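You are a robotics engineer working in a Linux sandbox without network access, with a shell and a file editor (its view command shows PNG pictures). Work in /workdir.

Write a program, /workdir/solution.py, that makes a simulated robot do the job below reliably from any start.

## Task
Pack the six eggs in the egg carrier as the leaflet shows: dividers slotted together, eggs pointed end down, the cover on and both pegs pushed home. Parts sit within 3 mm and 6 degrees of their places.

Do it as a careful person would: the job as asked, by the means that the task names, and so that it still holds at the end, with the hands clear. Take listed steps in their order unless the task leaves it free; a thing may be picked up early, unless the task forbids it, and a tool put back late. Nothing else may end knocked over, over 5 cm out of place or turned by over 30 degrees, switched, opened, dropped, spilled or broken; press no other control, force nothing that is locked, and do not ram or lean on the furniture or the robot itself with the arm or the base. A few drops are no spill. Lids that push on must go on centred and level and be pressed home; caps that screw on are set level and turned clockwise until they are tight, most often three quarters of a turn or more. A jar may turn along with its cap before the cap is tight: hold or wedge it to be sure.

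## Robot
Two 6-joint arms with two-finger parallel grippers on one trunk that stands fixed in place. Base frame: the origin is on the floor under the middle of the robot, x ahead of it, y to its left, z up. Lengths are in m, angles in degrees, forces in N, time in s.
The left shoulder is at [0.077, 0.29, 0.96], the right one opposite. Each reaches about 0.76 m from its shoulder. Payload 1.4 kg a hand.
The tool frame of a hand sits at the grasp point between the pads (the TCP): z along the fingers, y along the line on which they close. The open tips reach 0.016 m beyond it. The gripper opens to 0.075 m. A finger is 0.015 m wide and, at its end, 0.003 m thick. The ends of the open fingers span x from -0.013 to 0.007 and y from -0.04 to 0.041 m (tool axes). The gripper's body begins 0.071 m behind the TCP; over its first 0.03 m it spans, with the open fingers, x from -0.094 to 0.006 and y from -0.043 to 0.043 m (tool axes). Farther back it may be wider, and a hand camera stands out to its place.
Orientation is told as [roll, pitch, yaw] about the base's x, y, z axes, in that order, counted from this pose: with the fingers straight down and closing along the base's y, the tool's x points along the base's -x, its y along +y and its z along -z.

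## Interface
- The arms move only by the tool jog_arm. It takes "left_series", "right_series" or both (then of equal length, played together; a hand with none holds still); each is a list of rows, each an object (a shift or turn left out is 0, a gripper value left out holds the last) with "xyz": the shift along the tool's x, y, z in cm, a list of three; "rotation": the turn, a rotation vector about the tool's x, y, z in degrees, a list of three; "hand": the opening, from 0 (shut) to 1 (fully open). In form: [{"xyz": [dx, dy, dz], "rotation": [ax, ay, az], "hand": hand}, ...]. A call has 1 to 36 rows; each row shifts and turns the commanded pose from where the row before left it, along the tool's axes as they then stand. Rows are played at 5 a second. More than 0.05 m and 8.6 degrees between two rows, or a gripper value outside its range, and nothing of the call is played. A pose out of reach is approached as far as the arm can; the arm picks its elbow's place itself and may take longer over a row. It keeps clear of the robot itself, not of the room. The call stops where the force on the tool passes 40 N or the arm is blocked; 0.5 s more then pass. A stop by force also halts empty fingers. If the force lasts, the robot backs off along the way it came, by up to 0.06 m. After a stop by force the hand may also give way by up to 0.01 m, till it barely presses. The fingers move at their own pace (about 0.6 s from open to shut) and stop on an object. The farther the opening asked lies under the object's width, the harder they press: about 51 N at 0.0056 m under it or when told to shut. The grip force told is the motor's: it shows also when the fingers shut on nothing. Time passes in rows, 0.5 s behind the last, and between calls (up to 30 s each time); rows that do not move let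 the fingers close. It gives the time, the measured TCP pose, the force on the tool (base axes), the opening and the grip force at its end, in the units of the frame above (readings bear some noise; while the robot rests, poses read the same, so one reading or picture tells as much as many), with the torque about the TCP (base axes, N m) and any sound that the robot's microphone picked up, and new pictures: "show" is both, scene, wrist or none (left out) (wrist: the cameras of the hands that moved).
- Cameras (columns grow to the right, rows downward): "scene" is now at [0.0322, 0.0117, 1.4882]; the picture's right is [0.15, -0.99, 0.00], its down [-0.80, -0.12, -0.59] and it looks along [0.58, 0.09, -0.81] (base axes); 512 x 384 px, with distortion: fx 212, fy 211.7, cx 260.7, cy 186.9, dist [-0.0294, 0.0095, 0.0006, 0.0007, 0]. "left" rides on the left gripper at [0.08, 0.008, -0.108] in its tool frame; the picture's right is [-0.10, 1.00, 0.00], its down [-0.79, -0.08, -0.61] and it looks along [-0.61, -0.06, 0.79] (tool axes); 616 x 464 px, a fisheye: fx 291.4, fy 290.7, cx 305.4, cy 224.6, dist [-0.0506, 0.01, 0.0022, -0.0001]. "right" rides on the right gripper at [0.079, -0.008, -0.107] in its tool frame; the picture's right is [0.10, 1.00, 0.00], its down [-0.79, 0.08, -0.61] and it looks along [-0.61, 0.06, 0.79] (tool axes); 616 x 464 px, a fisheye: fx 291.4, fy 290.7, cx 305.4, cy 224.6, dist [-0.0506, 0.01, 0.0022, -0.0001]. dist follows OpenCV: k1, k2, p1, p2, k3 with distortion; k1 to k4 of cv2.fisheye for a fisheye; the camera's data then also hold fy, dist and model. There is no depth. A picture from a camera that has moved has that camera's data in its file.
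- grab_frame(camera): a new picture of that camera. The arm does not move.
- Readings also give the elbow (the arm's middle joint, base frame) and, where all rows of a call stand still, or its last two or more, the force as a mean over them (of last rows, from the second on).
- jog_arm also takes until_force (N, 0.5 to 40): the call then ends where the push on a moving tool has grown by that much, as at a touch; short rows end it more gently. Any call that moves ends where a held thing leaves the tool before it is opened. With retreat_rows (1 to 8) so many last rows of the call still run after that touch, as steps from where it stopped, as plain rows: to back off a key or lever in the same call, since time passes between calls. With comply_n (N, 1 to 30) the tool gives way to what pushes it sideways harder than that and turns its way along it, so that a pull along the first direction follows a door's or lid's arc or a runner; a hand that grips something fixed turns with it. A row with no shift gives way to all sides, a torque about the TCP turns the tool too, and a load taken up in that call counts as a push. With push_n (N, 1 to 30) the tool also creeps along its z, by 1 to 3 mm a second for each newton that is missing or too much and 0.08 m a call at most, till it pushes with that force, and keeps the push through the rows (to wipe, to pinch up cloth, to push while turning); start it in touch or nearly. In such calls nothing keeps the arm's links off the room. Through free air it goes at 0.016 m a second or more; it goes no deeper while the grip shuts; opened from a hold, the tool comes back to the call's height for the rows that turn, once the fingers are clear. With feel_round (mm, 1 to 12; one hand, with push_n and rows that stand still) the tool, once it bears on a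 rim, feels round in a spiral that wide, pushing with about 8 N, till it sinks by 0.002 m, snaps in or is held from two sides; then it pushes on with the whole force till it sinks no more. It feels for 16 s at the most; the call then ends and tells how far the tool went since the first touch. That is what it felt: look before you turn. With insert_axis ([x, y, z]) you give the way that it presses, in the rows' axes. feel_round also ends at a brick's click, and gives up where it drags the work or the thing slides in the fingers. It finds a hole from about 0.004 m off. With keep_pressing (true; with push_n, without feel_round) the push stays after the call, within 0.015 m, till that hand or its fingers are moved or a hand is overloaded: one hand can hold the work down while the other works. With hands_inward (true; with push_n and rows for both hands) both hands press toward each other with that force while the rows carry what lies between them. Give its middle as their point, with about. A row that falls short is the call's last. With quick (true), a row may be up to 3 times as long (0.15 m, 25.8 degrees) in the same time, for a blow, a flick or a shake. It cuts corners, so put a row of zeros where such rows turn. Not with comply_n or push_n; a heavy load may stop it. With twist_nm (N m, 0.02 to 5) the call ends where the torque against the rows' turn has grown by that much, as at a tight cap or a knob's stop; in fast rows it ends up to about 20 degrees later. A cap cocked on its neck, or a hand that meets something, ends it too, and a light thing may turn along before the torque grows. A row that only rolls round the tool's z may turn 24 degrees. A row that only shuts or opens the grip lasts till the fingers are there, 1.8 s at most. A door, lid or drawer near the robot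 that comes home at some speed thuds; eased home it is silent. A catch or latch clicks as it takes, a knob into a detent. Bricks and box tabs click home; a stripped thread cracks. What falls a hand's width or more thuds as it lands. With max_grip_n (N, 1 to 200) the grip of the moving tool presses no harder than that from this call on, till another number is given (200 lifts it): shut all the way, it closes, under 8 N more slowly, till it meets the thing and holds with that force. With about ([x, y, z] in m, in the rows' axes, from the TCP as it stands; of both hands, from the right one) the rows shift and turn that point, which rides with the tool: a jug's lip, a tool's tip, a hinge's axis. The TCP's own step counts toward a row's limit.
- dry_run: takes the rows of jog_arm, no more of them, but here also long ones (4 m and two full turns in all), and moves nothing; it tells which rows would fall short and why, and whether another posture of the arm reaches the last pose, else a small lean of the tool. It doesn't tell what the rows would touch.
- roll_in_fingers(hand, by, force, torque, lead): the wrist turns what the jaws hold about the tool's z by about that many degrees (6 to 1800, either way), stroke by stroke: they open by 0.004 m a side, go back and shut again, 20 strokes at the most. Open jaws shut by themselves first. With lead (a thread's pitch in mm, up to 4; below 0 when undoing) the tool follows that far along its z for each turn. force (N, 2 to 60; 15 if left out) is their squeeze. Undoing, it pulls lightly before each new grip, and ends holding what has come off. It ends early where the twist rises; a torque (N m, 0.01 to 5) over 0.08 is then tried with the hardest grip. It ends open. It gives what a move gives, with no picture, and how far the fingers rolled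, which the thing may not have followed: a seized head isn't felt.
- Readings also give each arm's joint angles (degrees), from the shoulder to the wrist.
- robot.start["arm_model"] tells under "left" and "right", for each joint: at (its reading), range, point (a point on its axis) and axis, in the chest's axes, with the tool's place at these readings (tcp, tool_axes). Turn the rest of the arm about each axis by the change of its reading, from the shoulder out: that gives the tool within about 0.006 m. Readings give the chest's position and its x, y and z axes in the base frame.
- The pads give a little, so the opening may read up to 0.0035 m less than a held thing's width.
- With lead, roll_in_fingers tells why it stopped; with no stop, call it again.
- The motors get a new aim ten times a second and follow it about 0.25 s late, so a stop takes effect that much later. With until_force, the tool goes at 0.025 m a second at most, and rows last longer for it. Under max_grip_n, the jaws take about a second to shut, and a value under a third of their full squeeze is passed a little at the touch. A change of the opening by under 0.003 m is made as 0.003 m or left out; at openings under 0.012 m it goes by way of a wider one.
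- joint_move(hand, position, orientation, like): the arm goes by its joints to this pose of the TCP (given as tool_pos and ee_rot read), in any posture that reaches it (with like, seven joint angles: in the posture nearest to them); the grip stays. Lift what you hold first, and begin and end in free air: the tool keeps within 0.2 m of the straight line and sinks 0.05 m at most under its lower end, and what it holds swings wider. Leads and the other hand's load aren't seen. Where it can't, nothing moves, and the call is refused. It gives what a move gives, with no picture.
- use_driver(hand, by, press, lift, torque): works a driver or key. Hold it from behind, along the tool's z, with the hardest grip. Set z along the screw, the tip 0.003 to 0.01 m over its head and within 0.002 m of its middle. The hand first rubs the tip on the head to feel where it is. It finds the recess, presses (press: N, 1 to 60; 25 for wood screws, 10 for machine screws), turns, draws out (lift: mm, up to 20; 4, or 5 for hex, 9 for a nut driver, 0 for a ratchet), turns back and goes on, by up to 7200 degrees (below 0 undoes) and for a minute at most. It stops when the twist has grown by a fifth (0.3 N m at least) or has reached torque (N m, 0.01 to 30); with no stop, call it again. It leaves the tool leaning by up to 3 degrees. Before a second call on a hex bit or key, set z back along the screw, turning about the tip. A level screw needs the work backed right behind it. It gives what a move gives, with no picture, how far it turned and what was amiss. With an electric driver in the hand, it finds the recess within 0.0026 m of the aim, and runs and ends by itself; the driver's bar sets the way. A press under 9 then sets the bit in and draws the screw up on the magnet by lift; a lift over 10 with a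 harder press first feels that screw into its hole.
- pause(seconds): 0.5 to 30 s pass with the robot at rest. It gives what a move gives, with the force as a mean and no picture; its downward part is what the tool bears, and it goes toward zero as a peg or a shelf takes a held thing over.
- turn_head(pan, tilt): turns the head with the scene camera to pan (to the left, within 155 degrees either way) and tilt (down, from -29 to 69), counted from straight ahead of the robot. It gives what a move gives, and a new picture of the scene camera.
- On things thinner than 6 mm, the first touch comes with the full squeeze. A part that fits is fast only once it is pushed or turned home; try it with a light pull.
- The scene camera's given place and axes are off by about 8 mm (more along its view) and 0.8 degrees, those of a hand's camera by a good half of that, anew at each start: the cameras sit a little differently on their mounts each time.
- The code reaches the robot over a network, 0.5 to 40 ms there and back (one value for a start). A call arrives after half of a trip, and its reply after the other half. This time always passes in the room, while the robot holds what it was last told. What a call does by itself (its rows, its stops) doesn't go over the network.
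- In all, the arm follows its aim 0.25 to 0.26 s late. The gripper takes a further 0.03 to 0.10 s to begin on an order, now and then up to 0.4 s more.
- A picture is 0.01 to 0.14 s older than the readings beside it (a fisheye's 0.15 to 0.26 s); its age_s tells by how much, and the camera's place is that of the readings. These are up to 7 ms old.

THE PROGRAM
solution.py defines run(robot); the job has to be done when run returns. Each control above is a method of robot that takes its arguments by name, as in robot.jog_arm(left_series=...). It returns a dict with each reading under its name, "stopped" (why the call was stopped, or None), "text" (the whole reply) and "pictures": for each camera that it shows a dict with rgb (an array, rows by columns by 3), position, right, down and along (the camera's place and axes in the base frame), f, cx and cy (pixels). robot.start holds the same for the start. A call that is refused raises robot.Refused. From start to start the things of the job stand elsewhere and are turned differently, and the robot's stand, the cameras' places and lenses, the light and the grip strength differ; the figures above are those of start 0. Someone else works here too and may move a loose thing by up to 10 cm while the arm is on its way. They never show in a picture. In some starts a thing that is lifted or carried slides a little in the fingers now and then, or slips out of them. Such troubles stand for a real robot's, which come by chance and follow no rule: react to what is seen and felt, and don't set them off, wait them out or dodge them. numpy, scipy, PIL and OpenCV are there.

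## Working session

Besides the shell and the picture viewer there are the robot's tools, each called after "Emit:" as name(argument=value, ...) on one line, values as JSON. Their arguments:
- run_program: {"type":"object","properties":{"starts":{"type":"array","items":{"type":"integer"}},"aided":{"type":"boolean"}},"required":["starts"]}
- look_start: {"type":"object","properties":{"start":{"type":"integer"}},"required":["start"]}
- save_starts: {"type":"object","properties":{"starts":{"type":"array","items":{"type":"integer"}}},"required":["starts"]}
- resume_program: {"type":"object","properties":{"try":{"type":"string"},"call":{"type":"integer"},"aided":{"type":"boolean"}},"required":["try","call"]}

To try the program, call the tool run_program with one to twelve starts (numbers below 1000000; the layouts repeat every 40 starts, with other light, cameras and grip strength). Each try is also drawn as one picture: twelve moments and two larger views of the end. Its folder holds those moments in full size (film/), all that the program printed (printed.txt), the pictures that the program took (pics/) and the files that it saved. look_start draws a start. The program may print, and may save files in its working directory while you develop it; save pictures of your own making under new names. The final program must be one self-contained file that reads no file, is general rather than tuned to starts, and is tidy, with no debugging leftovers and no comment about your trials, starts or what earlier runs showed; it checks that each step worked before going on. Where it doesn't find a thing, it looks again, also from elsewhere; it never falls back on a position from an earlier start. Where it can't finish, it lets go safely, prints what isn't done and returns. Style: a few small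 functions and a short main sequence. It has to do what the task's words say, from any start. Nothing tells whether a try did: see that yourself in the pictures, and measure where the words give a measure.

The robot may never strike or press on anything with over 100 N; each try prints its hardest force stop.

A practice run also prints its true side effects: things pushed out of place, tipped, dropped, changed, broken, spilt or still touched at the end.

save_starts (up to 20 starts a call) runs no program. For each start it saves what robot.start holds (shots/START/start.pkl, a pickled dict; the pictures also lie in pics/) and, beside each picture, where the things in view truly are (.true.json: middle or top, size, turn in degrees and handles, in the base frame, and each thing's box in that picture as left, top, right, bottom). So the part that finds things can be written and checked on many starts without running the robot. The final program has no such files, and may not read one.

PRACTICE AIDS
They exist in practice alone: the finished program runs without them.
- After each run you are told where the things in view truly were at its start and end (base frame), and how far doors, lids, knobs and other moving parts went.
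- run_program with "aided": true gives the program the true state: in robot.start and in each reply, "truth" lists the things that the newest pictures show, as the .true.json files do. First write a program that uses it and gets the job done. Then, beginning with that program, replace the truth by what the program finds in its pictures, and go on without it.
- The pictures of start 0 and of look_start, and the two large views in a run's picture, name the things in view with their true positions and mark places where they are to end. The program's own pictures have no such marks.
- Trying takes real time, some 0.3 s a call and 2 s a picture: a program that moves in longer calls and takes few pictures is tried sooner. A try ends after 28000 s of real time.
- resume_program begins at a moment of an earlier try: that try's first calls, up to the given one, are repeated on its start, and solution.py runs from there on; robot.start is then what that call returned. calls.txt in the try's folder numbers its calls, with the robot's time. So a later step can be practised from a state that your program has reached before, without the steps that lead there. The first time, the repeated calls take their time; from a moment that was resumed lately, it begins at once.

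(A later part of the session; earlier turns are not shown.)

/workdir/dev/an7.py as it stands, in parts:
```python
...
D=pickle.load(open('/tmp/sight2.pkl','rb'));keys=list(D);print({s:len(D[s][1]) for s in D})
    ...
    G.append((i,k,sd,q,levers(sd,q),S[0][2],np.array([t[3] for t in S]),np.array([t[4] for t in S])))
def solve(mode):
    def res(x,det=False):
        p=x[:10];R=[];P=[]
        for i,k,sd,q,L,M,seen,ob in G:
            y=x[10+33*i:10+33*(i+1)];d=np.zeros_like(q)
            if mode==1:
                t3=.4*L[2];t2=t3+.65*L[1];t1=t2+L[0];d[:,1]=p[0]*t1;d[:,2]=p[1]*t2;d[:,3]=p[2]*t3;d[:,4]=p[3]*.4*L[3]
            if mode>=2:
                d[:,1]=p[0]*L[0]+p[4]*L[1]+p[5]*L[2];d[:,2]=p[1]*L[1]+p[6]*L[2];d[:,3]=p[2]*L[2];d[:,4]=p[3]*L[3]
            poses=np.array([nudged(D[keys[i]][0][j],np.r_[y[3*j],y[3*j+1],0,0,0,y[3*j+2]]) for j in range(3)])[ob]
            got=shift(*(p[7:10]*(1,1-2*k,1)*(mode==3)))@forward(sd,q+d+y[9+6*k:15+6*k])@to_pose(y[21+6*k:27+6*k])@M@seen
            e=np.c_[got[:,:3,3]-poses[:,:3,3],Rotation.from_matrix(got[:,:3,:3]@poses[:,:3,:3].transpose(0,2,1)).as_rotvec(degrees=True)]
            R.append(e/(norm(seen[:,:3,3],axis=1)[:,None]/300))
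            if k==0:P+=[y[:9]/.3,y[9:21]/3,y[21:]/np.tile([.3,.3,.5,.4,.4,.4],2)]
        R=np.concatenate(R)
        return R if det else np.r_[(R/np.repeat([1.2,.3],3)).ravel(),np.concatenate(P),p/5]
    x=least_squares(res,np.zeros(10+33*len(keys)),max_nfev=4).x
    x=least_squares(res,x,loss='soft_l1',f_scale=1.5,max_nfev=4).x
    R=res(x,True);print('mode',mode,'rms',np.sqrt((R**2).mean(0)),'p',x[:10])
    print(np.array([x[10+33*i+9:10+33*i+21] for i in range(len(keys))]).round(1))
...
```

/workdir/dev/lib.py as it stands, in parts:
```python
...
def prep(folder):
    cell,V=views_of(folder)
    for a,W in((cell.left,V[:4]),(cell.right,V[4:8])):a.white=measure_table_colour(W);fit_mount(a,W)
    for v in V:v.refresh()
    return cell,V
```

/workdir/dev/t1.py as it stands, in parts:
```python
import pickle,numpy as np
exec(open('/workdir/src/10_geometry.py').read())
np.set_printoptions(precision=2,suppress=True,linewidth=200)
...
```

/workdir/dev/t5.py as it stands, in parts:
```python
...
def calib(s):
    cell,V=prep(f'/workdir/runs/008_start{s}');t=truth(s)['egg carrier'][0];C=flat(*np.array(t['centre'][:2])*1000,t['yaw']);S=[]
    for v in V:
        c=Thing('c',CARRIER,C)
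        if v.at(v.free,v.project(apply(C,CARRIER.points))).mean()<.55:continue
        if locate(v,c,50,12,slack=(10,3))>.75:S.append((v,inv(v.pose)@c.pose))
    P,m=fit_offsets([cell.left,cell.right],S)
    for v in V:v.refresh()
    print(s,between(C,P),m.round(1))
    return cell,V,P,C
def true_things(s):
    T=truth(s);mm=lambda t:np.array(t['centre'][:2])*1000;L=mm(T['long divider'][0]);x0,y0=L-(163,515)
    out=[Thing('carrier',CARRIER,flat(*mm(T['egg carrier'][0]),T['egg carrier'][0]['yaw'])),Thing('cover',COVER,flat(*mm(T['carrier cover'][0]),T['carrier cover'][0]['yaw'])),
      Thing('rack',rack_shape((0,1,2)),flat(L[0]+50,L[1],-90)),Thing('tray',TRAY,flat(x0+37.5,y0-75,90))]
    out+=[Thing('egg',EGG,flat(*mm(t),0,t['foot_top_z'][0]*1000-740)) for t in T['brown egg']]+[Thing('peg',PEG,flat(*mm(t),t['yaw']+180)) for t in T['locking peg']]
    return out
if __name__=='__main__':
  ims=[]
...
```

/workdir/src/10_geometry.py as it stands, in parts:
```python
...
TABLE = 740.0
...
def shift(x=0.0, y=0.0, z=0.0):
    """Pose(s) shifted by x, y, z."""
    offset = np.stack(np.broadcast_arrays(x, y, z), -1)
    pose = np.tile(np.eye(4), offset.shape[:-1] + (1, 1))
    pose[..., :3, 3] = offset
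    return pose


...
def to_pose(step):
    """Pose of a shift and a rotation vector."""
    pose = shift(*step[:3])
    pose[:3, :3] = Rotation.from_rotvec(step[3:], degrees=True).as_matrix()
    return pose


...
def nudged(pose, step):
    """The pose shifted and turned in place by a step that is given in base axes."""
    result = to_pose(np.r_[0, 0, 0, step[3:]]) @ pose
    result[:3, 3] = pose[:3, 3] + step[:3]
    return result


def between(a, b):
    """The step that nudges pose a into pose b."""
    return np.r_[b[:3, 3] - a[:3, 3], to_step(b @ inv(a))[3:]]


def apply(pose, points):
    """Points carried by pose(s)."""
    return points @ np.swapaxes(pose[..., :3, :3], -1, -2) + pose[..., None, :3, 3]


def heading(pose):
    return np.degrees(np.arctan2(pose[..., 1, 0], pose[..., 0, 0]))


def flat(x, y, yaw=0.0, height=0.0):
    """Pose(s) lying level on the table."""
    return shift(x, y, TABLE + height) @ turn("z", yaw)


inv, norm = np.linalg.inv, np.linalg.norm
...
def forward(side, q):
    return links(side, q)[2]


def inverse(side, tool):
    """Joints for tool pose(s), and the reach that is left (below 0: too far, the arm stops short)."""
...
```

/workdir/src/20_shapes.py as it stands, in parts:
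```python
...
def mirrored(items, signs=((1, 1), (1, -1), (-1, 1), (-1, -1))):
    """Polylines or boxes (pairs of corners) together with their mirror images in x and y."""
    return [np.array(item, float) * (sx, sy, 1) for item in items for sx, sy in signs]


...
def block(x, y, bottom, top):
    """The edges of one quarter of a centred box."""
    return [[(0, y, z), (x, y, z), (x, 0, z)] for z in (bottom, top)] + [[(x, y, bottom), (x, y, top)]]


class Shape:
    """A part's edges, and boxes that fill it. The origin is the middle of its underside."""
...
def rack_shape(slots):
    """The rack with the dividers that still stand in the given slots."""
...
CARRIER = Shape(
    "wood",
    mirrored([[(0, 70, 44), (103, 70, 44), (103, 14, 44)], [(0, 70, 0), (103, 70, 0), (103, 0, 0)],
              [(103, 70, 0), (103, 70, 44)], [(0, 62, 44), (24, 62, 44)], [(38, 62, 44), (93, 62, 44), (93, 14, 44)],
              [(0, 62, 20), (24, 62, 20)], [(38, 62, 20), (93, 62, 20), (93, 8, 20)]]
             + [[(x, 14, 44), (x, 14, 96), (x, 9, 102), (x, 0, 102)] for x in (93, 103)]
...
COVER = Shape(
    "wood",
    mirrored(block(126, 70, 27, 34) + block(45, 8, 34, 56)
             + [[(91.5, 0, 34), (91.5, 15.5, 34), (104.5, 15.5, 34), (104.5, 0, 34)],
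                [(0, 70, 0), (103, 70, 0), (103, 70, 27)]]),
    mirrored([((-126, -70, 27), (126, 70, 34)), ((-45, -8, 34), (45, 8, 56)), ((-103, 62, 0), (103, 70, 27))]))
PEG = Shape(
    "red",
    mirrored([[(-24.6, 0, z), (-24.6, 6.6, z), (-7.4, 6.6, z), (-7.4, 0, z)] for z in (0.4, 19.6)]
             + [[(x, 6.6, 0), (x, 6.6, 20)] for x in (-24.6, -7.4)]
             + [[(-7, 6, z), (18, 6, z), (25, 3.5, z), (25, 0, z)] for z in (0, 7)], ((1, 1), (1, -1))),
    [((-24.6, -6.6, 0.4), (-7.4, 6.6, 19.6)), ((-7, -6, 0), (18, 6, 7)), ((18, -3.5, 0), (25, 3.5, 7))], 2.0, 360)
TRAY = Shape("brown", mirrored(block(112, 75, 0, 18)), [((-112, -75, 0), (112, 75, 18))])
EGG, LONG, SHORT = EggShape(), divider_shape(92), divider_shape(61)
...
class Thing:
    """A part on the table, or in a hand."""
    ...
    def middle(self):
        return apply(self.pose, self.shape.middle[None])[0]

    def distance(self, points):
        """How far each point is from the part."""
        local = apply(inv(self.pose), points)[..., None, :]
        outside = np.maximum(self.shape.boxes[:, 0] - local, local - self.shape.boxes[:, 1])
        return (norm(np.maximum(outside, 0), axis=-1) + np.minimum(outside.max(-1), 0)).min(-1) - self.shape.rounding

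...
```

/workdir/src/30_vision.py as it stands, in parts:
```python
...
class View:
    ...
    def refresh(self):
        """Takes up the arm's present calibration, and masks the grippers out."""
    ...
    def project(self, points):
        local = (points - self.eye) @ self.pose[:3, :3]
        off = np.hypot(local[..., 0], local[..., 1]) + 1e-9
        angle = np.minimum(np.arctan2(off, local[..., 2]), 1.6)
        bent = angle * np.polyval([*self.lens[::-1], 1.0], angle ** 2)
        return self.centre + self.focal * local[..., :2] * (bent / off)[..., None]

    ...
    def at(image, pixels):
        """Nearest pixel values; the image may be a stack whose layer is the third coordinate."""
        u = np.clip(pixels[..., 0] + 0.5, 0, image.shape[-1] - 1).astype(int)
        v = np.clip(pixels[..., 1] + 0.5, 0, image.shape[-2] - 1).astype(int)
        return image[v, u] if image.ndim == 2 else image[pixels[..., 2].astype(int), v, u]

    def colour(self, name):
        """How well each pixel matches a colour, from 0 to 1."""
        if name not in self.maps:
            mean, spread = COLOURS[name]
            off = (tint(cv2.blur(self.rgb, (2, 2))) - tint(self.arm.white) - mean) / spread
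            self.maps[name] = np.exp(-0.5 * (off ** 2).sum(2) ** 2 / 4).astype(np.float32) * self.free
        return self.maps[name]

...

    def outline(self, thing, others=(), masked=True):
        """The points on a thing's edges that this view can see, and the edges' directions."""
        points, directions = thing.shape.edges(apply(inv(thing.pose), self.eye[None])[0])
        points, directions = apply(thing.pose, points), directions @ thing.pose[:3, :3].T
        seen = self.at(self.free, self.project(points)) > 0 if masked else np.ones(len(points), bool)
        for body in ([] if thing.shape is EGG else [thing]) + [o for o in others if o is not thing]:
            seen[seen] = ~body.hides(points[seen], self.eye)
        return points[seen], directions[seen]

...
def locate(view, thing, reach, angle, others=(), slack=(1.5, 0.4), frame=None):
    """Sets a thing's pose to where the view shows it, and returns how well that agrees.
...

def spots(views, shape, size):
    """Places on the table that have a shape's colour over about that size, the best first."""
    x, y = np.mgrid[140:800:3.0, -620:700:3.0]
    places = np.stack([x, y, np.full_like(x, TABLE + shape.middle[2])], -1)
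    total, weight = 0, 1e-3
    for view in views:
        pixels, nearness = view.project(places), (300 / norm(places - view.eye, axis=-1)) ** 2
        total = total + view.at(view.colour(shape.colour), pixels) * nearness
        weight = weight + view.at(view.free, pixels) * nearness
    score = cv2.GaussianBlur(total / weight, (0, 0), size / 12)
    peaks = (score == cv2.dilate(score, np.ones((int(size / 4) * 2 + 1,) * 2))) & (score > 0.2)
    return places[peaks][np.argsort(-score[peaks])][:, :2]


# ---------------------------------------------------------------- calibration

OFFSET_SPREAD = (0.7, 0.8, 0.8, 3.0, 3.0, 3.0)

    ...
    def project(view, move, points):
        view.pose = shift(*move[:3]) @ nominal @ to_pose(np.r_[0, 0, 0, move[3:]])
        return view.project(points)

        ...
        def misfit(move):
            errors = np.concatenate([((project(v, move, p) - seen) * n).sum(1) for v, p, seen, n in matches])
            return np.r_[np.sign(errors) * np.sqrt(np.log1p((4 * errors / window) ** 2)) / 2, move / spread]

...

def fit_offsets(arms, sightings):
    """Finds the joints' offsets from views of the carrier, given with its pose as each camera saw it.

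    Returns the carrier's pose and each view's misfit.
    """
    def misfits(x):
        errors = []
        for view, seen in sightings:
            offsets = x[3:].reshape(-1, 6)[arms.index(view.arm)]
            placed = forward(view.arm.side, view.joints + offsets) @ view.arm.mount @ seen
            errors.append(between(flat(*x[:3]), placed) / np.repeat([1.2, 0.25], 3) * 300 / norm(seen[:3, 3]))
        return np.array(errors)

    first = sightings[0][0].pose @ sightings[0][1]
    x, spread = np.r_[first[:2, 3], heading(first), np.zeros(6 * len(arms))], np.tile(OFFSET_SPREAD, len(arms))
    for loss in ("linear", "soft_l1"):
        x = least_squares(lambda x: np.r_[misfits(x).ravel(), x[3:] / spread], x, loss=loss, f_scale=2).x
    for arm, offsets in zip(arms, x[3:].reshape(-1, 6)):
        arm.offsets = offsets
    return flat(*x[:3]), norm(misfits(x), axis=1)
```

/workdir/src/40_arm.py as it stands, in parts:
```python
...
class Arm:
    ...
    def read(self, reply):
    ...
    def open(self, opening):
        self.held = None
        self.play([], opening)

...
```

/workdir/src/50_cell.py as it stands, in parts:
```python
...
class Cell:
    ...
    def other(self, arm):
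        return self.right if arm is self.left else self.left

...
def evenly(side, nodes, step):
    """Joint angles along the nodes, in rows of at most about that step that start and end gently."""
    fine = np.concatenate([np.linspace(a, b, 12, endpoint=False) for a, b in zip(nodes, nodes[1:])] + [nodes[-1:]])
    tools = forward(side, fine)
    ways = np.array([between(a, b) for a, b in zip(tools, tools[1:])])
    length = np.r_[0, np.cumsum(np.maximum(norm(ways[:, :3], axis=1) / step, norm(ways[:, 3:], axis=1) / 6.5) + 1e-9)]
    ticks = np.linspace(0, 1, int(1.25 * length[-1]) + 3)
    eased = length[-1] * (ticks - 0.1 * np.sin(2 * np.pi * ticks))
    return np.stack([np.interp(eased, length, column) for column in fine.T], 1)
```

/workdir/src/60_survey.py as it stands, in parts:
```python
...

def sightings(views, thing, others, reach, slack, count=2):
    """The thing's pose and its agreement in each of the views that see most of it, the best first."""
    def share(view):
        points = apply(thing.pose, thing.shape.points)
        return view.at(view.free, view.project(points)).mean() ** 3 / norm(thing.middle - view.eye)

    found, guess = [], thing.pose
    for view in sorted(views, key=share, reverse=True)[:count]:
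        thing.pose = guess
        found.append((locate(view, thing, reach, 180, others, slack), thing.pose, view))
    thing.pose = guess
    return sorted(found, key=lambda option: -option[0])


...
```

```bash
cd /workdir && python3 - <<'E'
p='src/30_vision.py';s=open(p).read()
old=s[s.index('    first = sightings[0][0].pose'):]
new='''    def oddness(x):
        """The offsets turn the hand by some degrees, but move it only by some mm near the body."""
        moved = [between(forward("left", NEAR_BODY), forward("left", NEAR_BODY + offsets))[:3] / 3
                 for offsets in x[3:].reshape(-1, 6)]
        return np.concatenate([x[3:] / 3, *moved])

    first = sightings[0][0].pose @ sightings[0][1]
    x = np.r_[first[:2, 3], heading(first), np.zeros(6 * len(arms))]
    for loss in ("linear", "soft_l1"):
        x = least_squares(lambda x: np.r_[misfits(x).ravel(), oddness(x)], x, loss=loss, f_scale=2).x
    for arm, offsets in zip(arms, x[3:].reshape(-1, 6)):
        arm.offsets = offsets
    return flat(*x[:3]), norm(misfits(x), axis=1)
'''
s=s.replace(old,new).replace('OFFSET_SPREAD = (0.7, 0.8, 0.8, 3.0, 3.0, 3.0)','NEAR_BODY = np.array([0.0, 11.0, 94.0, 74.0, 0.0, 0.0])')
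open(p,'w').write(s)
E
cd dev && python3 - <<'E'
from t5 import *
W=[]
for s in(0,14,16,34,21,38):
    cell,V,P,C=calib(s);W+=[(v,true_things(s)) for v in (V[4],V[7])]
R=[]
for a,b,h in product((104,107.5,110),(67,70,72.5),(12,15,18)):
    S=Shape("brown", mirrored(block(a,b,0,h)),[((-a,-b,0),(a,b,h))]);r=[]
    for v,T in W[::2]:
        t=Thing('t',S,T[3].pose);r.append(locate(v,t,12,3,T[4:],(2.5,.7)))
    R.append((np.mean(r).round(3),a,b,h))
print(sorted(R)[::-1][:6])
E
```

```text
0 [0.57 6.34 0.   0.   0.   1.15] [2.8 2.  0.7 1.4 2.  2.3 3.  3.2 2.7 1.6 1.8 1.3 1.  1.9 2.3 1.3 2.5 1.9]
14 [-1.35  3.84  0.    0.    0.    0.11] [3.5 2.8 3.1 0.6 2.9 4.4 2.4 2.2 2.  1.4 1.6 1.7 2.7 2.9 1.6 1.3]
16 [ 7.55 -3.17  0.    0.    0.   -0.35] [3.6 2.5 1.  1.9 2.8 2.7 2.3 2.  1.7 2.2 1.  0.8 0.7 1.9 1.1 1.6 1.6]
34 [-5.65  2.    0.    0.    0.    0.13] [2.2 1.5 2.2 2.3 2.1 1.6 1.1 1.5]
21 [  9.07 -10.65   0.     0.     0.    -1.13] [2.  2.1 2.6 2.3 1.6 1.2]
38 [-13.79  23.93   0.     0.     0.     3.2 ] [1.8 1.1 1.4 1.6 3.  2.9 3.3 2.8 1.6 2.5 1.  1.6 1.7 2.6 1.4 1.8 2.1]
[(np.float64(0.946), 110, 70, 15), (np.float64(0.929), 107.5, 67, 18), (np.float64(0.91), 107.5, 70, 15), (np.float64(0.887), 110, 67, 18), (np.float64(0.88), 110, 70, 18), (np.float64(0.88), 110, 67, 15)]
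```

```bash
cd /workdir && python3 - <<'E'
p='src/20_shapes.py';s=open(p).read()
s=s.replace('block(112, 75, 0, 18)), [((-112, -75, 0), (112, 75, 18))]','block(110, 70, 0, 15)), [((-110, -70, 0), (110, 70, 15))]')
open(p,'w').write(s)
p='src/30_vision.py';s=open(p).read()
old=s[s.index('def fit_offsets('):]
new='''def fit_offsets(arms, things, sightings):
    """Finds the joints' offsets and the things' poses from (view, thing, its pose as that camera saw it).

    Returns each sighting's misfit.
    """
    which = np.array([(arms.index(view.arm), things.index(thing)) for view, thing, _ in sightings])
    joints = np.array([view.joints for view, _, _ in sightings])
    seen = np.array([view.arm.mount @ pose for view, _, pose in sightings])
    spread = np.repeat([2.0, 0.3], 3) * norm([pose[:3, 3] for _, _, pose in sightings], axis=1)[:, None] / 300

    def misfits(x):
        offsets, wanted = x[:12].reshape(2, 6)[which[:, 0]], flat(*x[12:].reshape(-1, 3)[which[:, 1]].T)
        tools = np.where(which[:, :1, None], *(forward(arm.side, joints + offsets) for arm in arms[::-1]))
        return between(wanted, tools @ seen) / spread

    def oddness(x):
        """The offsets turn a hand by some degrees, but near the body they move it by some mm only."""
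        moved = between(forward("left", NEAR_BODY), forward("left", NEAR_BODY + x[:12].reshape(2, 6)))[:, :3]
        return np.r_[x[:12] / 3, moved.ravel() / 2.5]

    x = np.concatenate([arm.offsets for arm in arms] + [(*thing.pose[:2, 3], heading(thing.pose)) for thing in things])
    for loss in ("linear", "soft_l1"):
        x = least_squares(lambda x: np.r_[misfits(x).ravel(), oddness(x)], x, loss=loss, f_scale=2).x
    arms[0].offsets, arms[1].offsets = x[:12].reshape(2, 6)
    for thing, place in zip(things, x[12:].reshape(-1, 3)):
        thing.pose = flat(*place)
    return norm(misfits(x), axis=1)
'''
s=s.replace(old,new)
old=s[s.index('def spots('):s.index('# ---------------------------------------------------------------- calibration')]
new='''def spots(views, shape, size):
    """Places on the table that stand out by a shape's colour over about that size, the best first."""
    x, y = np.mgrid[100:860:3.0, -680:760:3.0]
    places = np.stack([x, y, np.full_like(x, TABLE + shape.middle[2])], -1)
    total, weight = 0, 0.05
    for view in views:
        pixels, nearness = view.project(places), (300 / norm(places - view.eye, axis=-1)) ** 2
        total = total + view.at(view.colour(shape.colour), pixels) * nearness
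        weight = weight + view.at(view.free, pixels) * nearness
    score, around = (cv2.GaussianBlur(total / weight, (0, 0), size / k) for k in (12, 4))
    score = (score - around) * ((x > 180) & (x < 800 - shape.radius) & (np.abs(y - 40) < 640))
    peaks = (score == cv2.dilate(score, np.ones((int(size / 4) * 2 + 1,) * 2))) & (score > 0.07)
    return places[peaks][np.argsort(-score[peaks])][:, :2]


'''
s=s.replace(old,new)
s=s.replace('''    def outline(self''','''    def share(self, thing):
        """How much of a thing lies in the picture and is not behind a gripper."""
        return self.at(self.free, self.project(apply(thing.pose, thing.shape.points))).mean()

    def outline(self''')
open(p,'w').write(s)
p='src/10_geometry.py';s=open(p).read()
old=s[s.index('def between('):s.index('def apply(')]
new='''def between(a, b):
    """The step(s) that nudge pose(s) a into pose(s) b."""
    turned = Rotation.from_matrix((b @ inv(a))[..., :3, :3]).as_rotvec(degrees=True)
    return np.concatenate([b[..., :3, 3] - a[..., :3, 3], turned], -1)


'''
s=s.replace(old,new);open(p,'w').write(s)
p='src/50_cell.py';s=open(p).read()
s=s.replace('np.array([between(a, b) for a, b in zip(tools, tools[1:])])','between(tools[:-1], tools[1:])');open(p,'w').write(s)
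p='src/60_survey.py';s=open(p).read()
s=s[:s.index('def sightings(')]+'''def best_views(views, thing):
    return sorted(views, key=lambda view: -view.share(thing) ** 3 / norm(thing.middle - view.eye))


def confirm(views, thing, others, reach, slack):
    """Seeks a thing round its pose in the views that show it best; returns how well the best two agree."""
    guess, best = thing.pose, (0.0, thing.pose)
    for first in best_views(views, thing)[:2]:
        thing.pose = guess
        score, pose = locate(first, thing, reach, 180, others, slack), thing.pose
        if score > 0.5:
            seconds = [view for view in best_views(views, thing) if view is not first][:2]
            again = [locate(view, Thing(thing.name, thing.shape, pose), 4 * slack[0], 8, others, slack) for view in seconds]
            best = max(best, ((score + max(again)) / 2, pose), key=lambda option: option[0])
        if best[0] > 0.8:
            break
    thing.pose = best[1]
    return best[0]


def discover(views, name, shape, count, others=(), slack=(3.0, 0.8)):
    """Up to so many things of a shape that the views show, and that are not among the others."""
    found, size = [], min(1.3 * shape.radius, 130)
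    for x, y in spots(views, shape, size)[:2 * count + 5]:
        thing = Thing(name, shape, flat(x, y))
        if any(other.shape is not TRAY and other.distance(thing.middle[None])[0] < 3 for other in others):
            continue
        found.append((confirm(views, thing, others, 0.6 * size, slack), thing))
        chosen = []
        for score, thing in sorted(found, key=lambda option: -option[0]):
            if score > 0.62 and all(other.distance(thing.middle[None])[0] > 3 for _, other in chosen):
                chosen.append((score, thing))
        if sum(score > 0.8 for score, _ in chosen) >= count:
            break
    return [thing for _, thing in chosen[:count]] if found else []


def calibrate(cell, views, reach, slack):
    """Finds both arms' joint offsets from pictures of the large things; returns whether that went well."""
    sightings, things = [], [thing for thing in cell.things if thing.shape.radius > 50]
    for view, thing in product(views, things):
        trial = Thing(thing.name, thing.shape, thing.pose)
        if view.share(trial) > 0.6 and norm(trial.middle - view.eye) < 700:
            if locate(view, trial, reach, reach / 4, [o for o in cell.things if o is not thing], slack) > 0.75:
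                sightings.append((view, thing, inv(view.pose) @ trial.pose))
    if len({view.arm for view, _, _ in sightings}) < 2:
        return False
    misfits = fit_offsets([cell.left, cell.right], things, sightings)
    for view in views:
        view.refresh()
    return np.percentile(misfits, 70) < 4
'''
open(p,'w').write(s)
E
cat > dev/t6.py <<'E'
from t5 import *
def report(s,things):
    T=true_things(s);r=[]
    for t in things:
        u=min([u for u in T if u.name==t.name],key=lambda u:norm(u.middle-t.middle));e=between(u.pose,t.pose);sym=t.shape.symmetry
        r.append('%s(%d,%d,%d|%d)'%(t.name[:3],*e[:3].round(),round((e[5]+sym/2)%sym-sym/2) if sym else 0))
    return ' '.join(r)
if __name__=='__main__':
 for s in map(int,sys.argv[1:]):
    cell,V=prep(f'/workdir/runs/008_start{s}');t0=time.time();W=V[:8]
    cell.things+=discover(W,'carrier',CARRIER,1,slack=(10,3));print(s,report(s,cell.things),round(time.time()-t0))
    print(calibrate(cell,W,50,(10,3)),report(s,cell.things),round(time.time()-t0))
    for n,sh in(('cover',COVER),('tray',TRAY),('rack',rack_shape((0,1,2)))):cell.things+=discover(W,n,sh,1,cell.things,(5,1))
    print(report(s,cell.things),round(time.time()-t0))
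    print(calibrate(cell,V,24,(6,1.6)),report(s,cell.things),round(time.time()-t0))
    for n,sh,k in(('egg',EGG,6),('peg',PEG,2)):cell.things+=discover(V,n,sh,k,cell.things)
    print(report(s,cell.things[4:]),round(time.time()-t0),cell.left.offsets,cell.right.offsets)
E
cd dev && (python3 t6.py 0 14 16 > /tmp/a.txt & python3 t6.py 21 34 38; wait; cat /tmp/a.txt)
```

```text
21 car(10,20,21|-1) 1
True car(5,-4,0|0) 3
car(5,-4,0|0) cov(6,-10,-4|0) tra(4,-6,0|0) rac(8,3,-1|0) 10
True car(10,-11,0|-1) cov(14,-6,0|-1) tra(0,-12,0|-1) rac(20,-7,0|-1) 14
egg(-3,-15,-1|0) egg(7,-11,-1|0) egg(5,-9,-5|0) egg(3,-12,-3|0) egg(2,-15,-2|0) egg(5,-9,-5|0) peg(6,-7,-1|0) peg(1,-17,-1|0) 15 [-0.07 -1.88  0.33 -3.58 -1.38 -2.74] [-0.63  2.16 -2.06  3.09 -1.78  0.36]
34 car(-9,20,1|1) 1
True car(-2,0,0|0) 4
car(-2,0,0|0) cov(-5,-3,-2|0) tra(1,-4,0|0) rac(-3,0,-1|0) 9
True car(-5,3,0|0) cov(-9,6,0|0) tra(0,0,0|0) rac(-7,6,0|0) 11
egg(2,-1,-1|0) egg(0,1,-6|0) egg(2,-2,-2|0) egg(0,-1,-5|0) egg(1,2,-3|0) egg(1,0,-3|0) peg(0,0,-1|2) peg(-1,1,0|0) 13 [ 1.16  0.5  -1.03  3.41  0.08  3.35] [ 1.28 -0.09 -0.06  0.97 -2.65 -1.45]
38 car(22,17,12|1) 2
True car(-7,0,0|1) 3
car(-7,0,0|1) cov(-11,9,1|0) tra(-4,4,-4|1) rac(-10,7,1|0) 11
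True car(-13,20,0|3) cov(-27,15,0|3) tra(3,10,0|3) rac(-26,20,0|3) 18
egg(-3,16,-1|0) egg(7,8,-4|0) egg(1,8,-4|0) egg(-3,9,-5|0) egg(7,12,-5|0) egg(3,13,-6|0) peg(1,21,-2|3) peg(7,15,-1|3) 20 [ 3.02  0.73 -0.49  4.77 -0.69 -1.22] [ 2.25  0.52 -1.01 -1.57  0.28 -1.1 ]
0 car(13,4,3|-4) 2
True car(1,1,0|0) 4
car(1,1,0|0) cov(-5,6,1|1) tra(4,1,-3|0) rac(1,4,-3|0) 11
True car(1,4,0|1) cov(-4,4,0|1) tra(6,-1,0|1) rac(2,9,0|0) 19
egg(6,-1,-5|0) egg(6,0,-6|0) egg(9,-4,-5|0) egg(4,-3,-5|0) egg(7,-3,-4|0) egg(9,-8,-6|0) peg(3,-3,-1|2) peg(5,9,-2|1) 21 [ 0.5   0.58 -1.41  2.09  0.35  0.34] [ 0.64  0.3  -0.9   0.14 -0.61  4.86]
14 car(1,2,-1|-1) 2
True car(0,-1,0|0) 3
car(0,-1,0|0) cov(-1,5,3|0) tra(0,-9,-3|1) rac(0,2,2|0) 11
True car(-1,3,0|0) cov(-5,8,0|0) tra(3,-1,0|0) rac(-3,6,0|0) 18
egg(3,-2,-6|0) egg(1,-3,-4|0) egg(2,-4,-4|0) egg(0,-3,-4|0) egg(1,-1,-3|0) egg(4,-1,-6|0) peg(-2,-4,-1|0) peg(1,2,0|1) 20 [-0.29  0.32 -0.87  1.67  2.   -1.23] [ 0.64  0.46 -0.4  -0.19 -0.96  0.17]
16 car(-13,-7,-14|-1) 1
True car(4,0,0|0) 3
car(4,0,0|0) cov(1,0,0|0) tra(3,4,-1|0) rac(3,-1,0|0) 11
True car(7,-2,0|0) cov(7,1,0|-1) tra(4,-1,0|0) rac(8,-3,0|-1) 17
egg(4,-2,-4|0) egg(9,-8,-5|0) egg(4,1,-4|0) egg(3,-1,-3|0) egg(5,-3,-4|0) egg(5,-1,-4|0) peg(7,-7,-1|-1) peg(6,-5,-2|-1) 19 [ 0.16 -0.49  0.   -1.27 -0.61  0.82] [-0.68  1.42 -1.95  2.02 -0.7  -0.67]
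```

```bash
cd /workdir/dev && cat > an8.py <<'E'
exec(open('an7.py').read().split('def solve')[0])
N=15+12+12+12
def solve(mode):
    def res(x,det=False):
        p=x[:10];R=[];P=[];I=[]
        for i,k,sd,q,L,M,seen,ob in G:
            y=x[10+N*i:10+N*(i+1)];d=np.zeros_like(q)
            if 'sag' in mode:
                t3=.4*L[2];t2=t3+.65*L[1];t1=t2+L[0];d[:,1]=p[0]*t1;d[:,2]=p[1]*t2;d[:,3]=p[2]*t3;d[:,4]=p[3]*.4*L[3]
            seen=seen.copy()
            if 'scale' in mode:seen[:,:3,3]*=1+p[4:7][ob][:,None]/100
            if 'f' in mode:seen[:,2,3]*=1+y[45+k]/100
            if 'gain' in mode:d+=(q-NEAR_BODY)*y[33+6*k:39+6*k]/100
            poses=np.array([nudged(D[keys[i]][0][j],np.r_[y[3*j],y[3*j+1],0,0,0,y[3*j+2]]) for j in range(3)])[ob]
            B=shift(*SHOULDER[sd])@to_pose(y[33+6*k:39+6*k]*(2,2,2,.3,.3,.3))@shift(*-SHOULDER[sd]) if 'base' in mode else np.eye(4)
            cam=B@forward(sd,q+d+y[9+6*k:15+6*k])@to_pose(y[21+6*k:27+6*k])@M
            e=between(poses,cam@seen);dist=norm(seen[:,:3,3],axis=1)
            R.append(e/(dist[:,None]/300))
            ec=np.einsum('nij,ni->nj',cam[:,:3,:3],e[:,:3]);I.append(np.c_[np.full(len(q),keys[i]),np.full(len(q),k),ob,dist,seen[:,:2,3]/dist[:,None],ec,e[:,3:],q])
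            if k==0:P+=[y[:9]/.3,y[9:21]/3,y[21:33]/np.tile([.5,.5,1,.4,.4,.4],2),y[33:]/1.5]
        R=np.concatenate(R)
        return (R,np.concatenate(I)) if det else np.r_[(R/np.repeat([1.2,.3],3)).ravel(),np.concatenate(P),p/5]
    x=least_squares(res,np.zeros(10+N*len(keys)),max_nfev=4).x
    R,I=res(x,True);print(mode,'rms',np.sqrt((R**2).mean(0)),'p',x[:7])
    return x,I
for m in(['scale'],['scale','sag'],['scale','sag','f'],['scale','sag','gain'],['scale','sag','base']):
    x,I=solve(m)
    if m[-1]=='sag':J=I
    if m[-1] in('f',):print(np.array([x[10+N*i+45:10+N*i+47] for i in range(len(keys))]).round(1).tolist())
    if m[-1] in('gain','base'):print(np.array([x[10+N*i+33:10+N*i+45] for i in range(len(keys))]).round(1))
np.set_printoptions(precision=1);print(J[J[:,0]==38])
E
time python3 an8.py
```

```text
{0: 22, 14: 16, 16: 26, 38: 24, 21: 10, 34: 11}
['scale'] rms [2.12 2.7  1.91 0.46 0.57 0.25] p [ 0.    0.    0.    0.   -0.44 -0.36 -0.53]
['scale', 'sag'] rms [2.1  2.72 1.82 0.46 0.57 0.25] p [ 0.08 -0.04  0.48  0.2  -0.5  -0.37 -0.54]
['scale', 'sag', 'f'] rms [1.99 2.68 1.82 0.46 0.56 0.25] p [ 0.08 -0.04  0.46  0.19 -0.47 -0.31 -0.48]
[[-0.2, -0.4], [-0.0, 0.1], [-0.3, -0.1], [0.4, 0.2], [-0.6, 0.0], [0.0, 0.2]]
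['scale', 'sag', 'gain'] rms [2.   2.42 1.74 0.46 0.58 0.26] p [ 0.07 -0.03  0.39  0.15 -0.5  -0.36 -0.55]
[[-0.2  0.  -0.1 -0.1  0.2 -0.1  0.  -0.   0.1 -0.  -0.1  0.1]
 [-0.3 -0.1  0.1 -0.1  0.2 -0.2  0.   0.1 -0.  -0.   0.1  0.1]
 [ 0.2  0.2 -0.1 -0.  -0.1  0.1 -0.1  0.1 -0.3 -0.1  0.   0.1]
 [-0.7 -0.3  0.1 -0.1  0.4 -0.1  0.1  0.1  0.   0.2 -0.1  0.1]
 [ 0.6  0.2 -0.1  0.1 -0.2  0.2 -0.1 -0.1  0.1 -0.2  0.1 -0. ]
 [-0.6 -0.   0.  -0.1  0.2 -0.1 -0.2 -0.   0.  -0.   0.1  0. ]]
['scale', 'sag', 'base'] rms [2.   2.63 1.76 0.44 0.54 0.26] p [ 0.08  0.    0.4   0.15 -0.48 -0.34 -0.52]
[[ 0.1 -0.   0.2  0.1 -0.3  0.   0.1 -0.2  0.  -0.2 -0.3  0.1]
 [ 0.3 -0.1  0.2  0.2 -0.4 -0.   0.   0.  -0.  -0.1 -0.1  0. ]
 [-0.4  0.  -0.1 -0.  -0.1  0.1 -0.  -0.1  0.1 -0.1 -0.1 -0.1]
 [ 0.9 -0.   0.6 -0.  -0.2  0.1 -0.1  0.1 -0.1  0.1 -0.   0.1]
 [-0.4  0.1  0.   0.1 -0.1 -0.1 -0.  -0.1 -0.  -0.1  0.1 -0. ]
 [ 0.2 -0.1  0.2 -0.  -0.2  0.2  0.1 -0.  -0.  -0.2 -0.  -0.1]]
[[ 38.    0.    1.  386.7   0.4  -0.4  11.9  -3.2  -5.9   1.8  -0.3  -0.5  26.9  -3.6 103.3  70.3  -5.1 -26.3]
 [ 38.    0.    0.  430.3  -0.3  -0.3   8.   -3.8  -5.1   1.1  -0.9  -0.1  20.8  -5.4 109.8  47.5 -10.  -18.3]
 [ 38.    0.    2.  406.    0.3  -0.4   7.7   1.1  -7.4   1.2  -0.4  -0.   20.8  -5.4 109.8  47.5 -10.  -18.3]
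 [ 38.    0.    0.  383.    0.2  -0.5  -8.4   2.6  -3.4  -0.6  -1.    0.1 -24.4   1.7 101.   46.2   7.4  12.3]
 [ 38.    0.    2.  495.2   0.7  -0.5  -0.7  -6.    5.1  -0.4  -1.9  -0.  -24.4   1.7 101.   46.2   7.4  12.3]
 [ 38.    0.    0.  278.5   0.   -0.4  -2.6   0.4   5.6   0.4  -1.7  -0.5 -18.   49.4  52.9  78.    5.9 -83.4]
 [ 38.    0.    0.  282.6  -0.   -0.5  -1.   -2.1  -4.    0.   -1.3   0.1  -7.1  21.2  93.3  39.8   0.1   0.1]
 [ 38.    0.    2.  358.6   0.7  -0.5  -0.9  -3.2  -3.6  -0.8  -1.4  -0.   -7.1  21.2  93.3  39.8   0.1   0.1]
 [ 38.    0.    0.  274.7   0.1  -0.4   3.   -1.2   4.7  -0.4  -1.9  -0.1   4.3  43.6  63.3  72.1  -5.6  98.4]
 [ 38.    0.    0.  280.5  -0.   -0.5  -3.1  -3.1  -4.5  -0.4  -1.3  -0.1 -12.9  25.4  86.6  47.   14.9  33.6]
 [ 38.    0.    2.  413.9   0.6  -0.3  -1.8  -6.   -1.2  -0.9  -1.4  -0.1 -12.9  25.4  86.6  47.   14.9  33.6]
 [ 38.    0.    0.  297.8  -0.   -0.4  -0.9  -4.    1.6  -0.1  -1.3  -0.1  -7.3  48.4  46.1  75.8   0.4   0.6]
 [ 38.    0.    2.  373.4   0.6  -0.5  -2.6  -3.2   0.3  -1.2  -1.4  -0.1  -7.3  48.4  46.1  75.8   0.4   0.6]
 [ 38.    1.    0.  525.    0.6  -0.4  -4.8  -5.9   3.9  -0.7   0.5   0.3  33.2   6.   96.6  46.6 -15.  -24. ]
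 [ 38.    1.    0.  327.8  -0.   -0.6  -1.    2.4   1.5  -0.4   0.2   0.6  56.9  52.9  44.2  44.4 -18.  -21.5]
 [ 38.    1.    2.  477.    0.4  -0.3  -1.    0.1  -2.8  -1.4   0.1   0.2  56.9  52.9  44.2  44.4 -18.  -21.5]
 [ 38.    1.    1.  502.7   0.6  -0.3  -2.3   0.7   1.   -0.1   0.7   0.1  49.6  53.5  47.6  36.9  -0.2  -0.5]
 [ 38.    1.    2.  484.2   0.3  -0.3  -2.8   0.1  -1.8  -1.2   0.4   0.2  49.6  53.5  47.6  36.9  -0.2  -0.5]
 [ 38.    1.    0.  327.8   0.   -0.6  -2.3   0.7   2.1  -0.1   0.5   0.4  41.7  53.2  44.5  44.   17.9  21. ]
 [ 38.    1.    1.  576.    0.5  -0.2  -0.3   1.5  -0.4  -0.    0.7   0.5  41.7  53.2  44.5  44.   17.9  21. ]
 [ 38.    1.    0.  328.1   0.   -0.5   0.2   1.    3.3  -0.    0.4   0.4  43.1  49.3  52.3  38.8  14.   15.8]
 [ 38.    1.    1.  567.7   0.5  -0.2   2.5   1.7  -0.4   0.    0.6   0.6  43.1  49.3  52.3  38.8  14.   15.8]
 [ 38.    1.    2.  520.5   0.2  -0.3   1.6   3.9 -12.5  -1.3   0.3  -0.2  43.1  49.3  52.3  38.8  14.   15.8]
 [ 38.    1.    1.  508.8   0.6  -0.3   1.7   0.8   0.7  -0.1   0.7   0.5  49.1  53.7  47.1  37.4   0.2   0.2]]
real	0m24.541s
user	0m26.547s
sys	0m0.044s
```

```bash
cd /workdir/dev && python3 - <<'E'
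s=open('an8.py').read()
s=s.replace("x=least_squares(res,np.zeros(10+N*len(keys)),max_nfev=4).x","""x=np.zeros(10+N*len(keys))
    for it in range(3):
        r=res(x);Jm=np.stack([(res(x+1e-4*e)-r)/1e-4 for e in np.eye(len(x))],1);w=np.ones(len(r)) if it==0 else (1+(r/2)**2)**-.5
        x=x-np.linalg.lstsq(Jm*w[:,None],r*w,rcond=None)[0]""")
s=s.replace("for m in(['scale']","for m in(['none'],['scale']").replace("J=I","J=I;print(np.array([x[10+N*i+9:10+N*i+33] for i in range(len(keys))]).round(1))")
open('an8.py','w').write(s)
E
time python3 an8.py
```

```text
{0: 22, 14: 16, 16: 26, 38: 24, 21: 10, 34: 11}
['none'] rms [1.64 2.47 2.11 0.3  0.23 0.15] p [0. 0. 0. 0. 0. 0. 0.]
['scale'] rms [1.58 2.51 2.04 0.3  0.23 0.15] p [ 0.    0.    0.    0.   -0.34 -0.22 -0.43]
['scale', 'sag'] rms [1.43 2.45 2.06 0.3  0.21 0.16] p [ 0.18  0.35  1.1   3.37 -0.33 -0.21 -0.42]
[[-0.   0.1 -2.   1.8  0.4  0.4  0.4 -1.2  0.4 -1.4 -0.7  4.7  0.  -0.1  0.4  0.1 -0.   0.   0.3  0.  -0.9 -0.1  0.3 -0.1]
 [-0.5  0.4 -1.9  1.6  1.9 -1.2  0.4 -0.3 -0.5 -0.6 -1.   0.2 -0.1 -0.3  0.2  0.1 -0.2  0.2  0.1  0.1 -0.3  0.1  0.  -0.1]
 [ 0.2 -1.8  0.8 -1.6 -0.5  1.3 -0.1 -0.2 -0.8  0.8 -0.8 -0.6  0.5  0.  -0.5 -0.  -0.2 -0.  -0.  -0.1 -0.2 -0.1  0.3  0.1]
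 [ 0.6  3.3 -5.9  6.  -0.8 -1.3  0.4 -2.3  2.7 -4.4  0.1 -1.6 -0.1 -0.3  0.6 -0.   0.3  0.1  0.5  0.1 -2.   0.2  0.2 -0. ]
 [ 1.1 -5.9  3.  -4.3 -1.4 -2.5  0.   2.  -2.8  2.7 -1.   1.1  1.   0.1 -0.6  0.1  1.3 -0.  -0.1  0.   0.1  0.1 -0.1 -0. ]
 [ 0.8  2.  -3.2  3.6 -0.   3.5  1.   0.6 -1.7  1.2 -2.7 -1.6 -0.5  0.1  0.5 -0.2 -1.  -0.1 -0.2  0.   0.1 -0.  -0.4  0. ]]
['scale', 'sag', 'f'] rms [1.82 1.85 1.56 0.31 0.21 0.16] p [ 0.13  0.14  1.07  4.18 -0.22  0.01 -0.27]
[[-0.3, -1.4], [0.5, -0.4], [-1.2, -0.4], [2.3, -1.2], [-3.9, 1.3], [2.0, 1.0]]
['scale', 'sag', 'gain'] rms [0.94 1.36 1.02 0.29 0.29 0.2 ] p [ 0.29  0.01  0.31  2.58 -0.37 -0.27 -0.51]
[[-0.3 -0.4  0.6  0.   1.1 -0.3 -0.9  0.2 -0.1 -0.2 -1.5 -0.1]
 [-0.8 -1.   1.   0.2  1.8 -0.4 -0.5  0.2  0.1 -0.6  0.2  0.5]
 [ 0.8  0.9  0.2 -0.4 -0.1  0.  -0.5 -0.6 -0.1 -0.3 -1.1  0.6]
 [-2.3 -3.4  0.6 -0.3  1.4  0.1 -1.   0.7 -0.3  0.4 -2.1  0.4]
 [ 4.2  0.3 -0.1 -0.6  0.4  4.4 -1.   0.1 -0.4 -0.   0.6 -0.9]
 [-2.3  0.5 -0.7  0.1 -0.  -3.4 -1.1 -0.1 -0.4 -0.4 -0.1 -0.2]]
['scale', 'sag', 'base'] rms [0.83 1.2  0.8  0.25 0.18 0.15] p [ 0.18  0.14  0.77 -0.27 -0.37 -0.29 -0.51]
[[ 0.8 -0.7  0.2 -0.2 -2.3  0.  -1.1  0.5  0.  -0.8 -2.4  0. ]
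 [ 1.5 -1.4  0.1 -0.4 -3.9 -0.  -0.2  0.5  0.3 -0.5 -1.8  0. ]
 [-3.4  0.6 -0.2  0.6 -1.8  0.   1.2  0.1  0.1 -0.6 -1.1 -0. ]
 [ 8.9 -0.5 -0.8  0.3 -2.7  0.  -3.6 -0.2 -0.5 -0.6 -2.1 -0. ]
 [-9.5  0.3 -0.3  0.1  0.4  0.   1.7  0.5  0.4 -0.4 -1.   0. ]
 [ 5.3 -0.5  0.3  1.1 -1.1  0.   2.   0.2  0.2 -0.3 -1.4  0.1]]
[[ 38.    0.    1.  387.3   0.4  -0.4  11.7   5.5  -9.8   0.9   0.2  -0.3  26.9  -3.6 103.3  70.3  -5.1 -26.3]
 [ 38.    0.    0.  431.   -0.3  -0.3   7.8   6.7  -6.    0.3  -0.2  -0.1  20.8  -5.4 109.8  47.5 -10.  -18.3]
 [ 38.    0.    2.  406.5   0.3  -0.4   7.9   8.2  -7.    0.4   0.4   0.   20.8  -5.4 109.8  47.5 -10.  -18.3]
 [ 38.    0.    0.  383.6   0.2  -0.5  -6.7   8.2  -3.9  -0.1   0.    0.1 -24.4   1.7 101.   46.2   7.4  12.3]
 [ 38.    0.    2.  495.8   0.7  -0.5   1.5   1.5   3.3   0.   -0.9   0.1 -24.4   1.7 101.   46.2   7.4  12.3]
 [ 38.    0.    0.  279.    0.   -0.4  -4.3  -0.4   6.3   0.1  -0.1  -0.4 -18.   49.4  52.9  78.    5.9 -83.4]
 [ 38.    0.    0.  283.   -0.   -0.5   0.3   2.1  -1.1  -0.   -0.1   0.1  -7.1  21.2  93.3  39.8   0.1   0.1]
 [ 38.    0.    2.  359.    0.7  -0.5   0.8   0.6  -0.8  -0.9  -0.3   0.1  -7.1  21.2  93.3  39.8   0.1   0.1]
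 [ 38.    0.    0.  275.2   0.1  -0.4   3.6  -0.8   3.6  -0.7  -0.2   0.1   4.3  43.6  63.3  72.1  -5.6  98.4]
 [ 38.    0.    0.  281.   -0.   -0.5  -2.3   0.3  -2.    0.   -0.1  -0.1 -12.9  25.4  86.6  47.   14.9  33.6]
 [ 38.    0.    2.  414.4   0.6  -0.3  -0.3  -1.1  -0.1  -0.5  -0.2   0.1 -12.9  25.4  86.6  47.   14.9  33.6]
 [ 38.    0.    0.  298.3  -0.   -0.4  -0.6  -6.6   0.2  -0.3  -0.3  -0.   -7.3  48.4  46.1  75.8   0.4   0.6]
 [ 38.    0.    2.  373.8   0.6  -0.5  -1.9  -6.7  -1.1  -1.4  -0.4   0.1  -7.3  48.4  46.1  75.8   0.4   0.6]
 [ 38.    1.    0.  525.9   0.6  -0.4  -4.8  -8.4   4.6  -0.3   0.1  -0.1  33.2   6.   96.6  46.6 -15.  -24. ]
 [ 38.    1.    0.  328.3  -0.   -0.6  -0.3   1.4   1.1   0.    0.1   0.1  56.9  52.9  44.2  44.4 -18.  -21.5]
 [ 38.    1.    2.  477.6   0.4  -0.3  -1.    1.3  -1.9  -1.    0.   -0.2  56.9  52.9  44.2  44.4 -18.  -21.5]
 [ 38.    1.    1.  503.4   0.6  -0.3  -1.6   0.1   1.4   0.    0.5  -0.1  49.6  53.5  47.6  36.9  -0.2  -0.5]
 [ 38.    1.    2.  484.8   0.3  -0.3  -2.8  -0.2  -2.3  -1.    0.2  -0.   49.6  53.5  47.6  36.9  -0.2  -0.5]
 [ 38.    1.    0.  328.4   0.   -0.6  -1.8  -0.4   1.9   0.    0.1   0.2  41.7  53.2  44.5  44.   17.9  21. ]
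 [ 38.    1.    1.  576.9   0.5  -0.2  -0.   -0.1   0.8   0.1   0.4   0.3  41.7  53.2  44.5  44.   17.9  21. ]
 [ 38.    1.    0.  328.7   0.   -0.5   1.2  -0.5   2.    0.1   0.1   0.2  43.1  49.3  52.3  38.8  14.   15.8]
 [ 38.    1.    1.  568.6   0.5  -0.2   3.3  -0.1  -0.3   0.1   0.3   0.4  43.1  49.3  52.3  38.8  14.   15.8]
 [ 38.    1.    2.  521.2   0.2  -0.3   2.    3.  -13.4  -1.2   0.   -0.3  43.1  49.3  52.3  38.8  14.   15.8]
 [ 38.    1.    1.  509.6   0.6  -0.3   2.4   0.2   1.3   0.1   0.5   0.2  49.1  53.7  47.1  37.4   0.2   0.2]]
real	0m20.151s
user	0m22.212s
sys	0m0.048s
```

```bash
cd /workdir/dev && python3 - <<'E'
s=open('an8.py').read()
s=s[:s.index("for m in(['none']")]
s=s.replace("            cam=B@forward(sd,q+d+y[9+6*k:15+6*k])@","""            if 'shift' in mode:B=shift(*y[33+6*k:36+6*k]*10)
            Tl=shift(*y[36+6*k:39+6*k]*10) if 'tool' in mode else np.eye(4)
            cam=B@forward(sd,q+d+y[9+6*k:15+6*k])@Tl@""")
s+='''
np.set_printoptions(precision=1)
for m in(['scale','tool'],['scale','shift'],['scale','sag','shift'],['scale','sag','shift','tool']):
    np.set_printoptions(precision=2);x,I=solve(m);np.set_printoptions(precision=1)
    for i,k in product(range(6),(0,1)):
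        y=x[10+N*i:10+N*(i+1)];o=y[9+6*k:15+6*k];sd=('left','right')[k]
        q0=inverse(sd,flat(300,150*(1-2*k),0,250)@DOWN)[0]
        if 'shift' in m and 'sag' in m and 'tool' not in m:print('  ',keys[i],o,y[33+6*k:39+6*k]*10,between(forward(sd,q0),forward(sd,q0+o))[:3])
'''
open('an9.py','w').write(s)
E
time python3 an9.py
```

```text
{0: 22, 14: 16, 16: 26, 38: 24, 21: 10, 34: 11}
['scale', 'tool'] rms [2.24 1.67 1.59 0.31 0.22 0.15] p [ 0.    0.    0.    0.   -0.15  0.02 -0.35]
['scale', 'shift'] rms [0.9  1.28 1.05 0.28 0.24 0.15] p [ 0.    0.    0.    0.   -0.35 -0.31 -0.6 ]
['scale', 'sag', 'shift'] rms [0.81 1.23 0.98 0.28 0.21 0.15] p [ 0.25 -0.08  1.12  1.27 -0.39 -0.31 -0.56]
   0 [ 0.1 -0.6  0.   1.2  0.4  0.3] [ 3.4 -1.9  2.  -0.   0.   0. ] [-4.1  3.7  3.3]
   0 [-0.3 -0.7  0.1 -1.  -0.5  5.2] [-6.   3.2  1.3  0.   0.  -0. ] [ 4.7 -4.8  2.1]
   14 [-0.5 -1.2  1.1  0.8  2.  -1.3] [ 7.  -4.   1.5  0.   0.   0. ] [-5.7  8.   1.3]
   14 [-0.1 -0.4  0.8 -1.3 -1.   0.6] [-3.7  2.5  3.9  0.   0.  -0. ] [ 3.3 -2.5 -2.3]
   16 [ 0.1 -1.2 -0.  -1.1 -0.6  1.3] [-5.6  2.  -2.1 -0.  -0.   0. ] [ 3.  -3.6  5. ]
   16 [ 0.2 -0.8  0.5  0.8 -0.9 -0.9] [ 3.9 -0.8 -0.2 -0.   0.  -0. ] [-4.4 -3.3  2.2]
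   38 [ 0.4 -0.8 -0.3  5.5 -0.7 -1.1] [19.6 -1.2 -5.2  0.  -0.  -0. ] [-19.3  11.1   9.3]
   38 [-0.9 -0.3 -1.6 -1.4  0.3 -0.7] [-15.5   3.7  -4.2  -0.   -0.   -0. ] [12.6  3.2  7.1]
   21 [ 0.4 -1.  -2.2 -2.4 -1.1 -2.1] [-20.    0.9  -6.9   0.   -0.    0. ] [15.4 -8.  12.5]
   21 [ 0.4  0.4  0.5  1.9 -1.1  0.9] [ 9.6  1.3  5.6 -0.  -0.  -0. ] [-8.1 -6.7 -2.7]
   34 [ 0.5 -0.7  0.9  2.4 -0.   3.6] [11.6 -1.   3.1 -0.   0.   0. ] [-11.    5.7   1.4]
   34 [ 1.3 -0.6  0.7  0.8 -2.7 -1.7] [ 7.2 -0.3  2.1  0.   0.   0. ] [-5.3 -3.4 -0.1]
['scale', 'sag', 'shift', 'tool'] rms [0.79 1.21 0.95 0.28 0.21 0.15] p [ 0.24 -0.07  1.09  1.48 -0.39 -0.26 -0.55]
real	0m12.852s
user	0m14.231s
sys	0m0.044s
```

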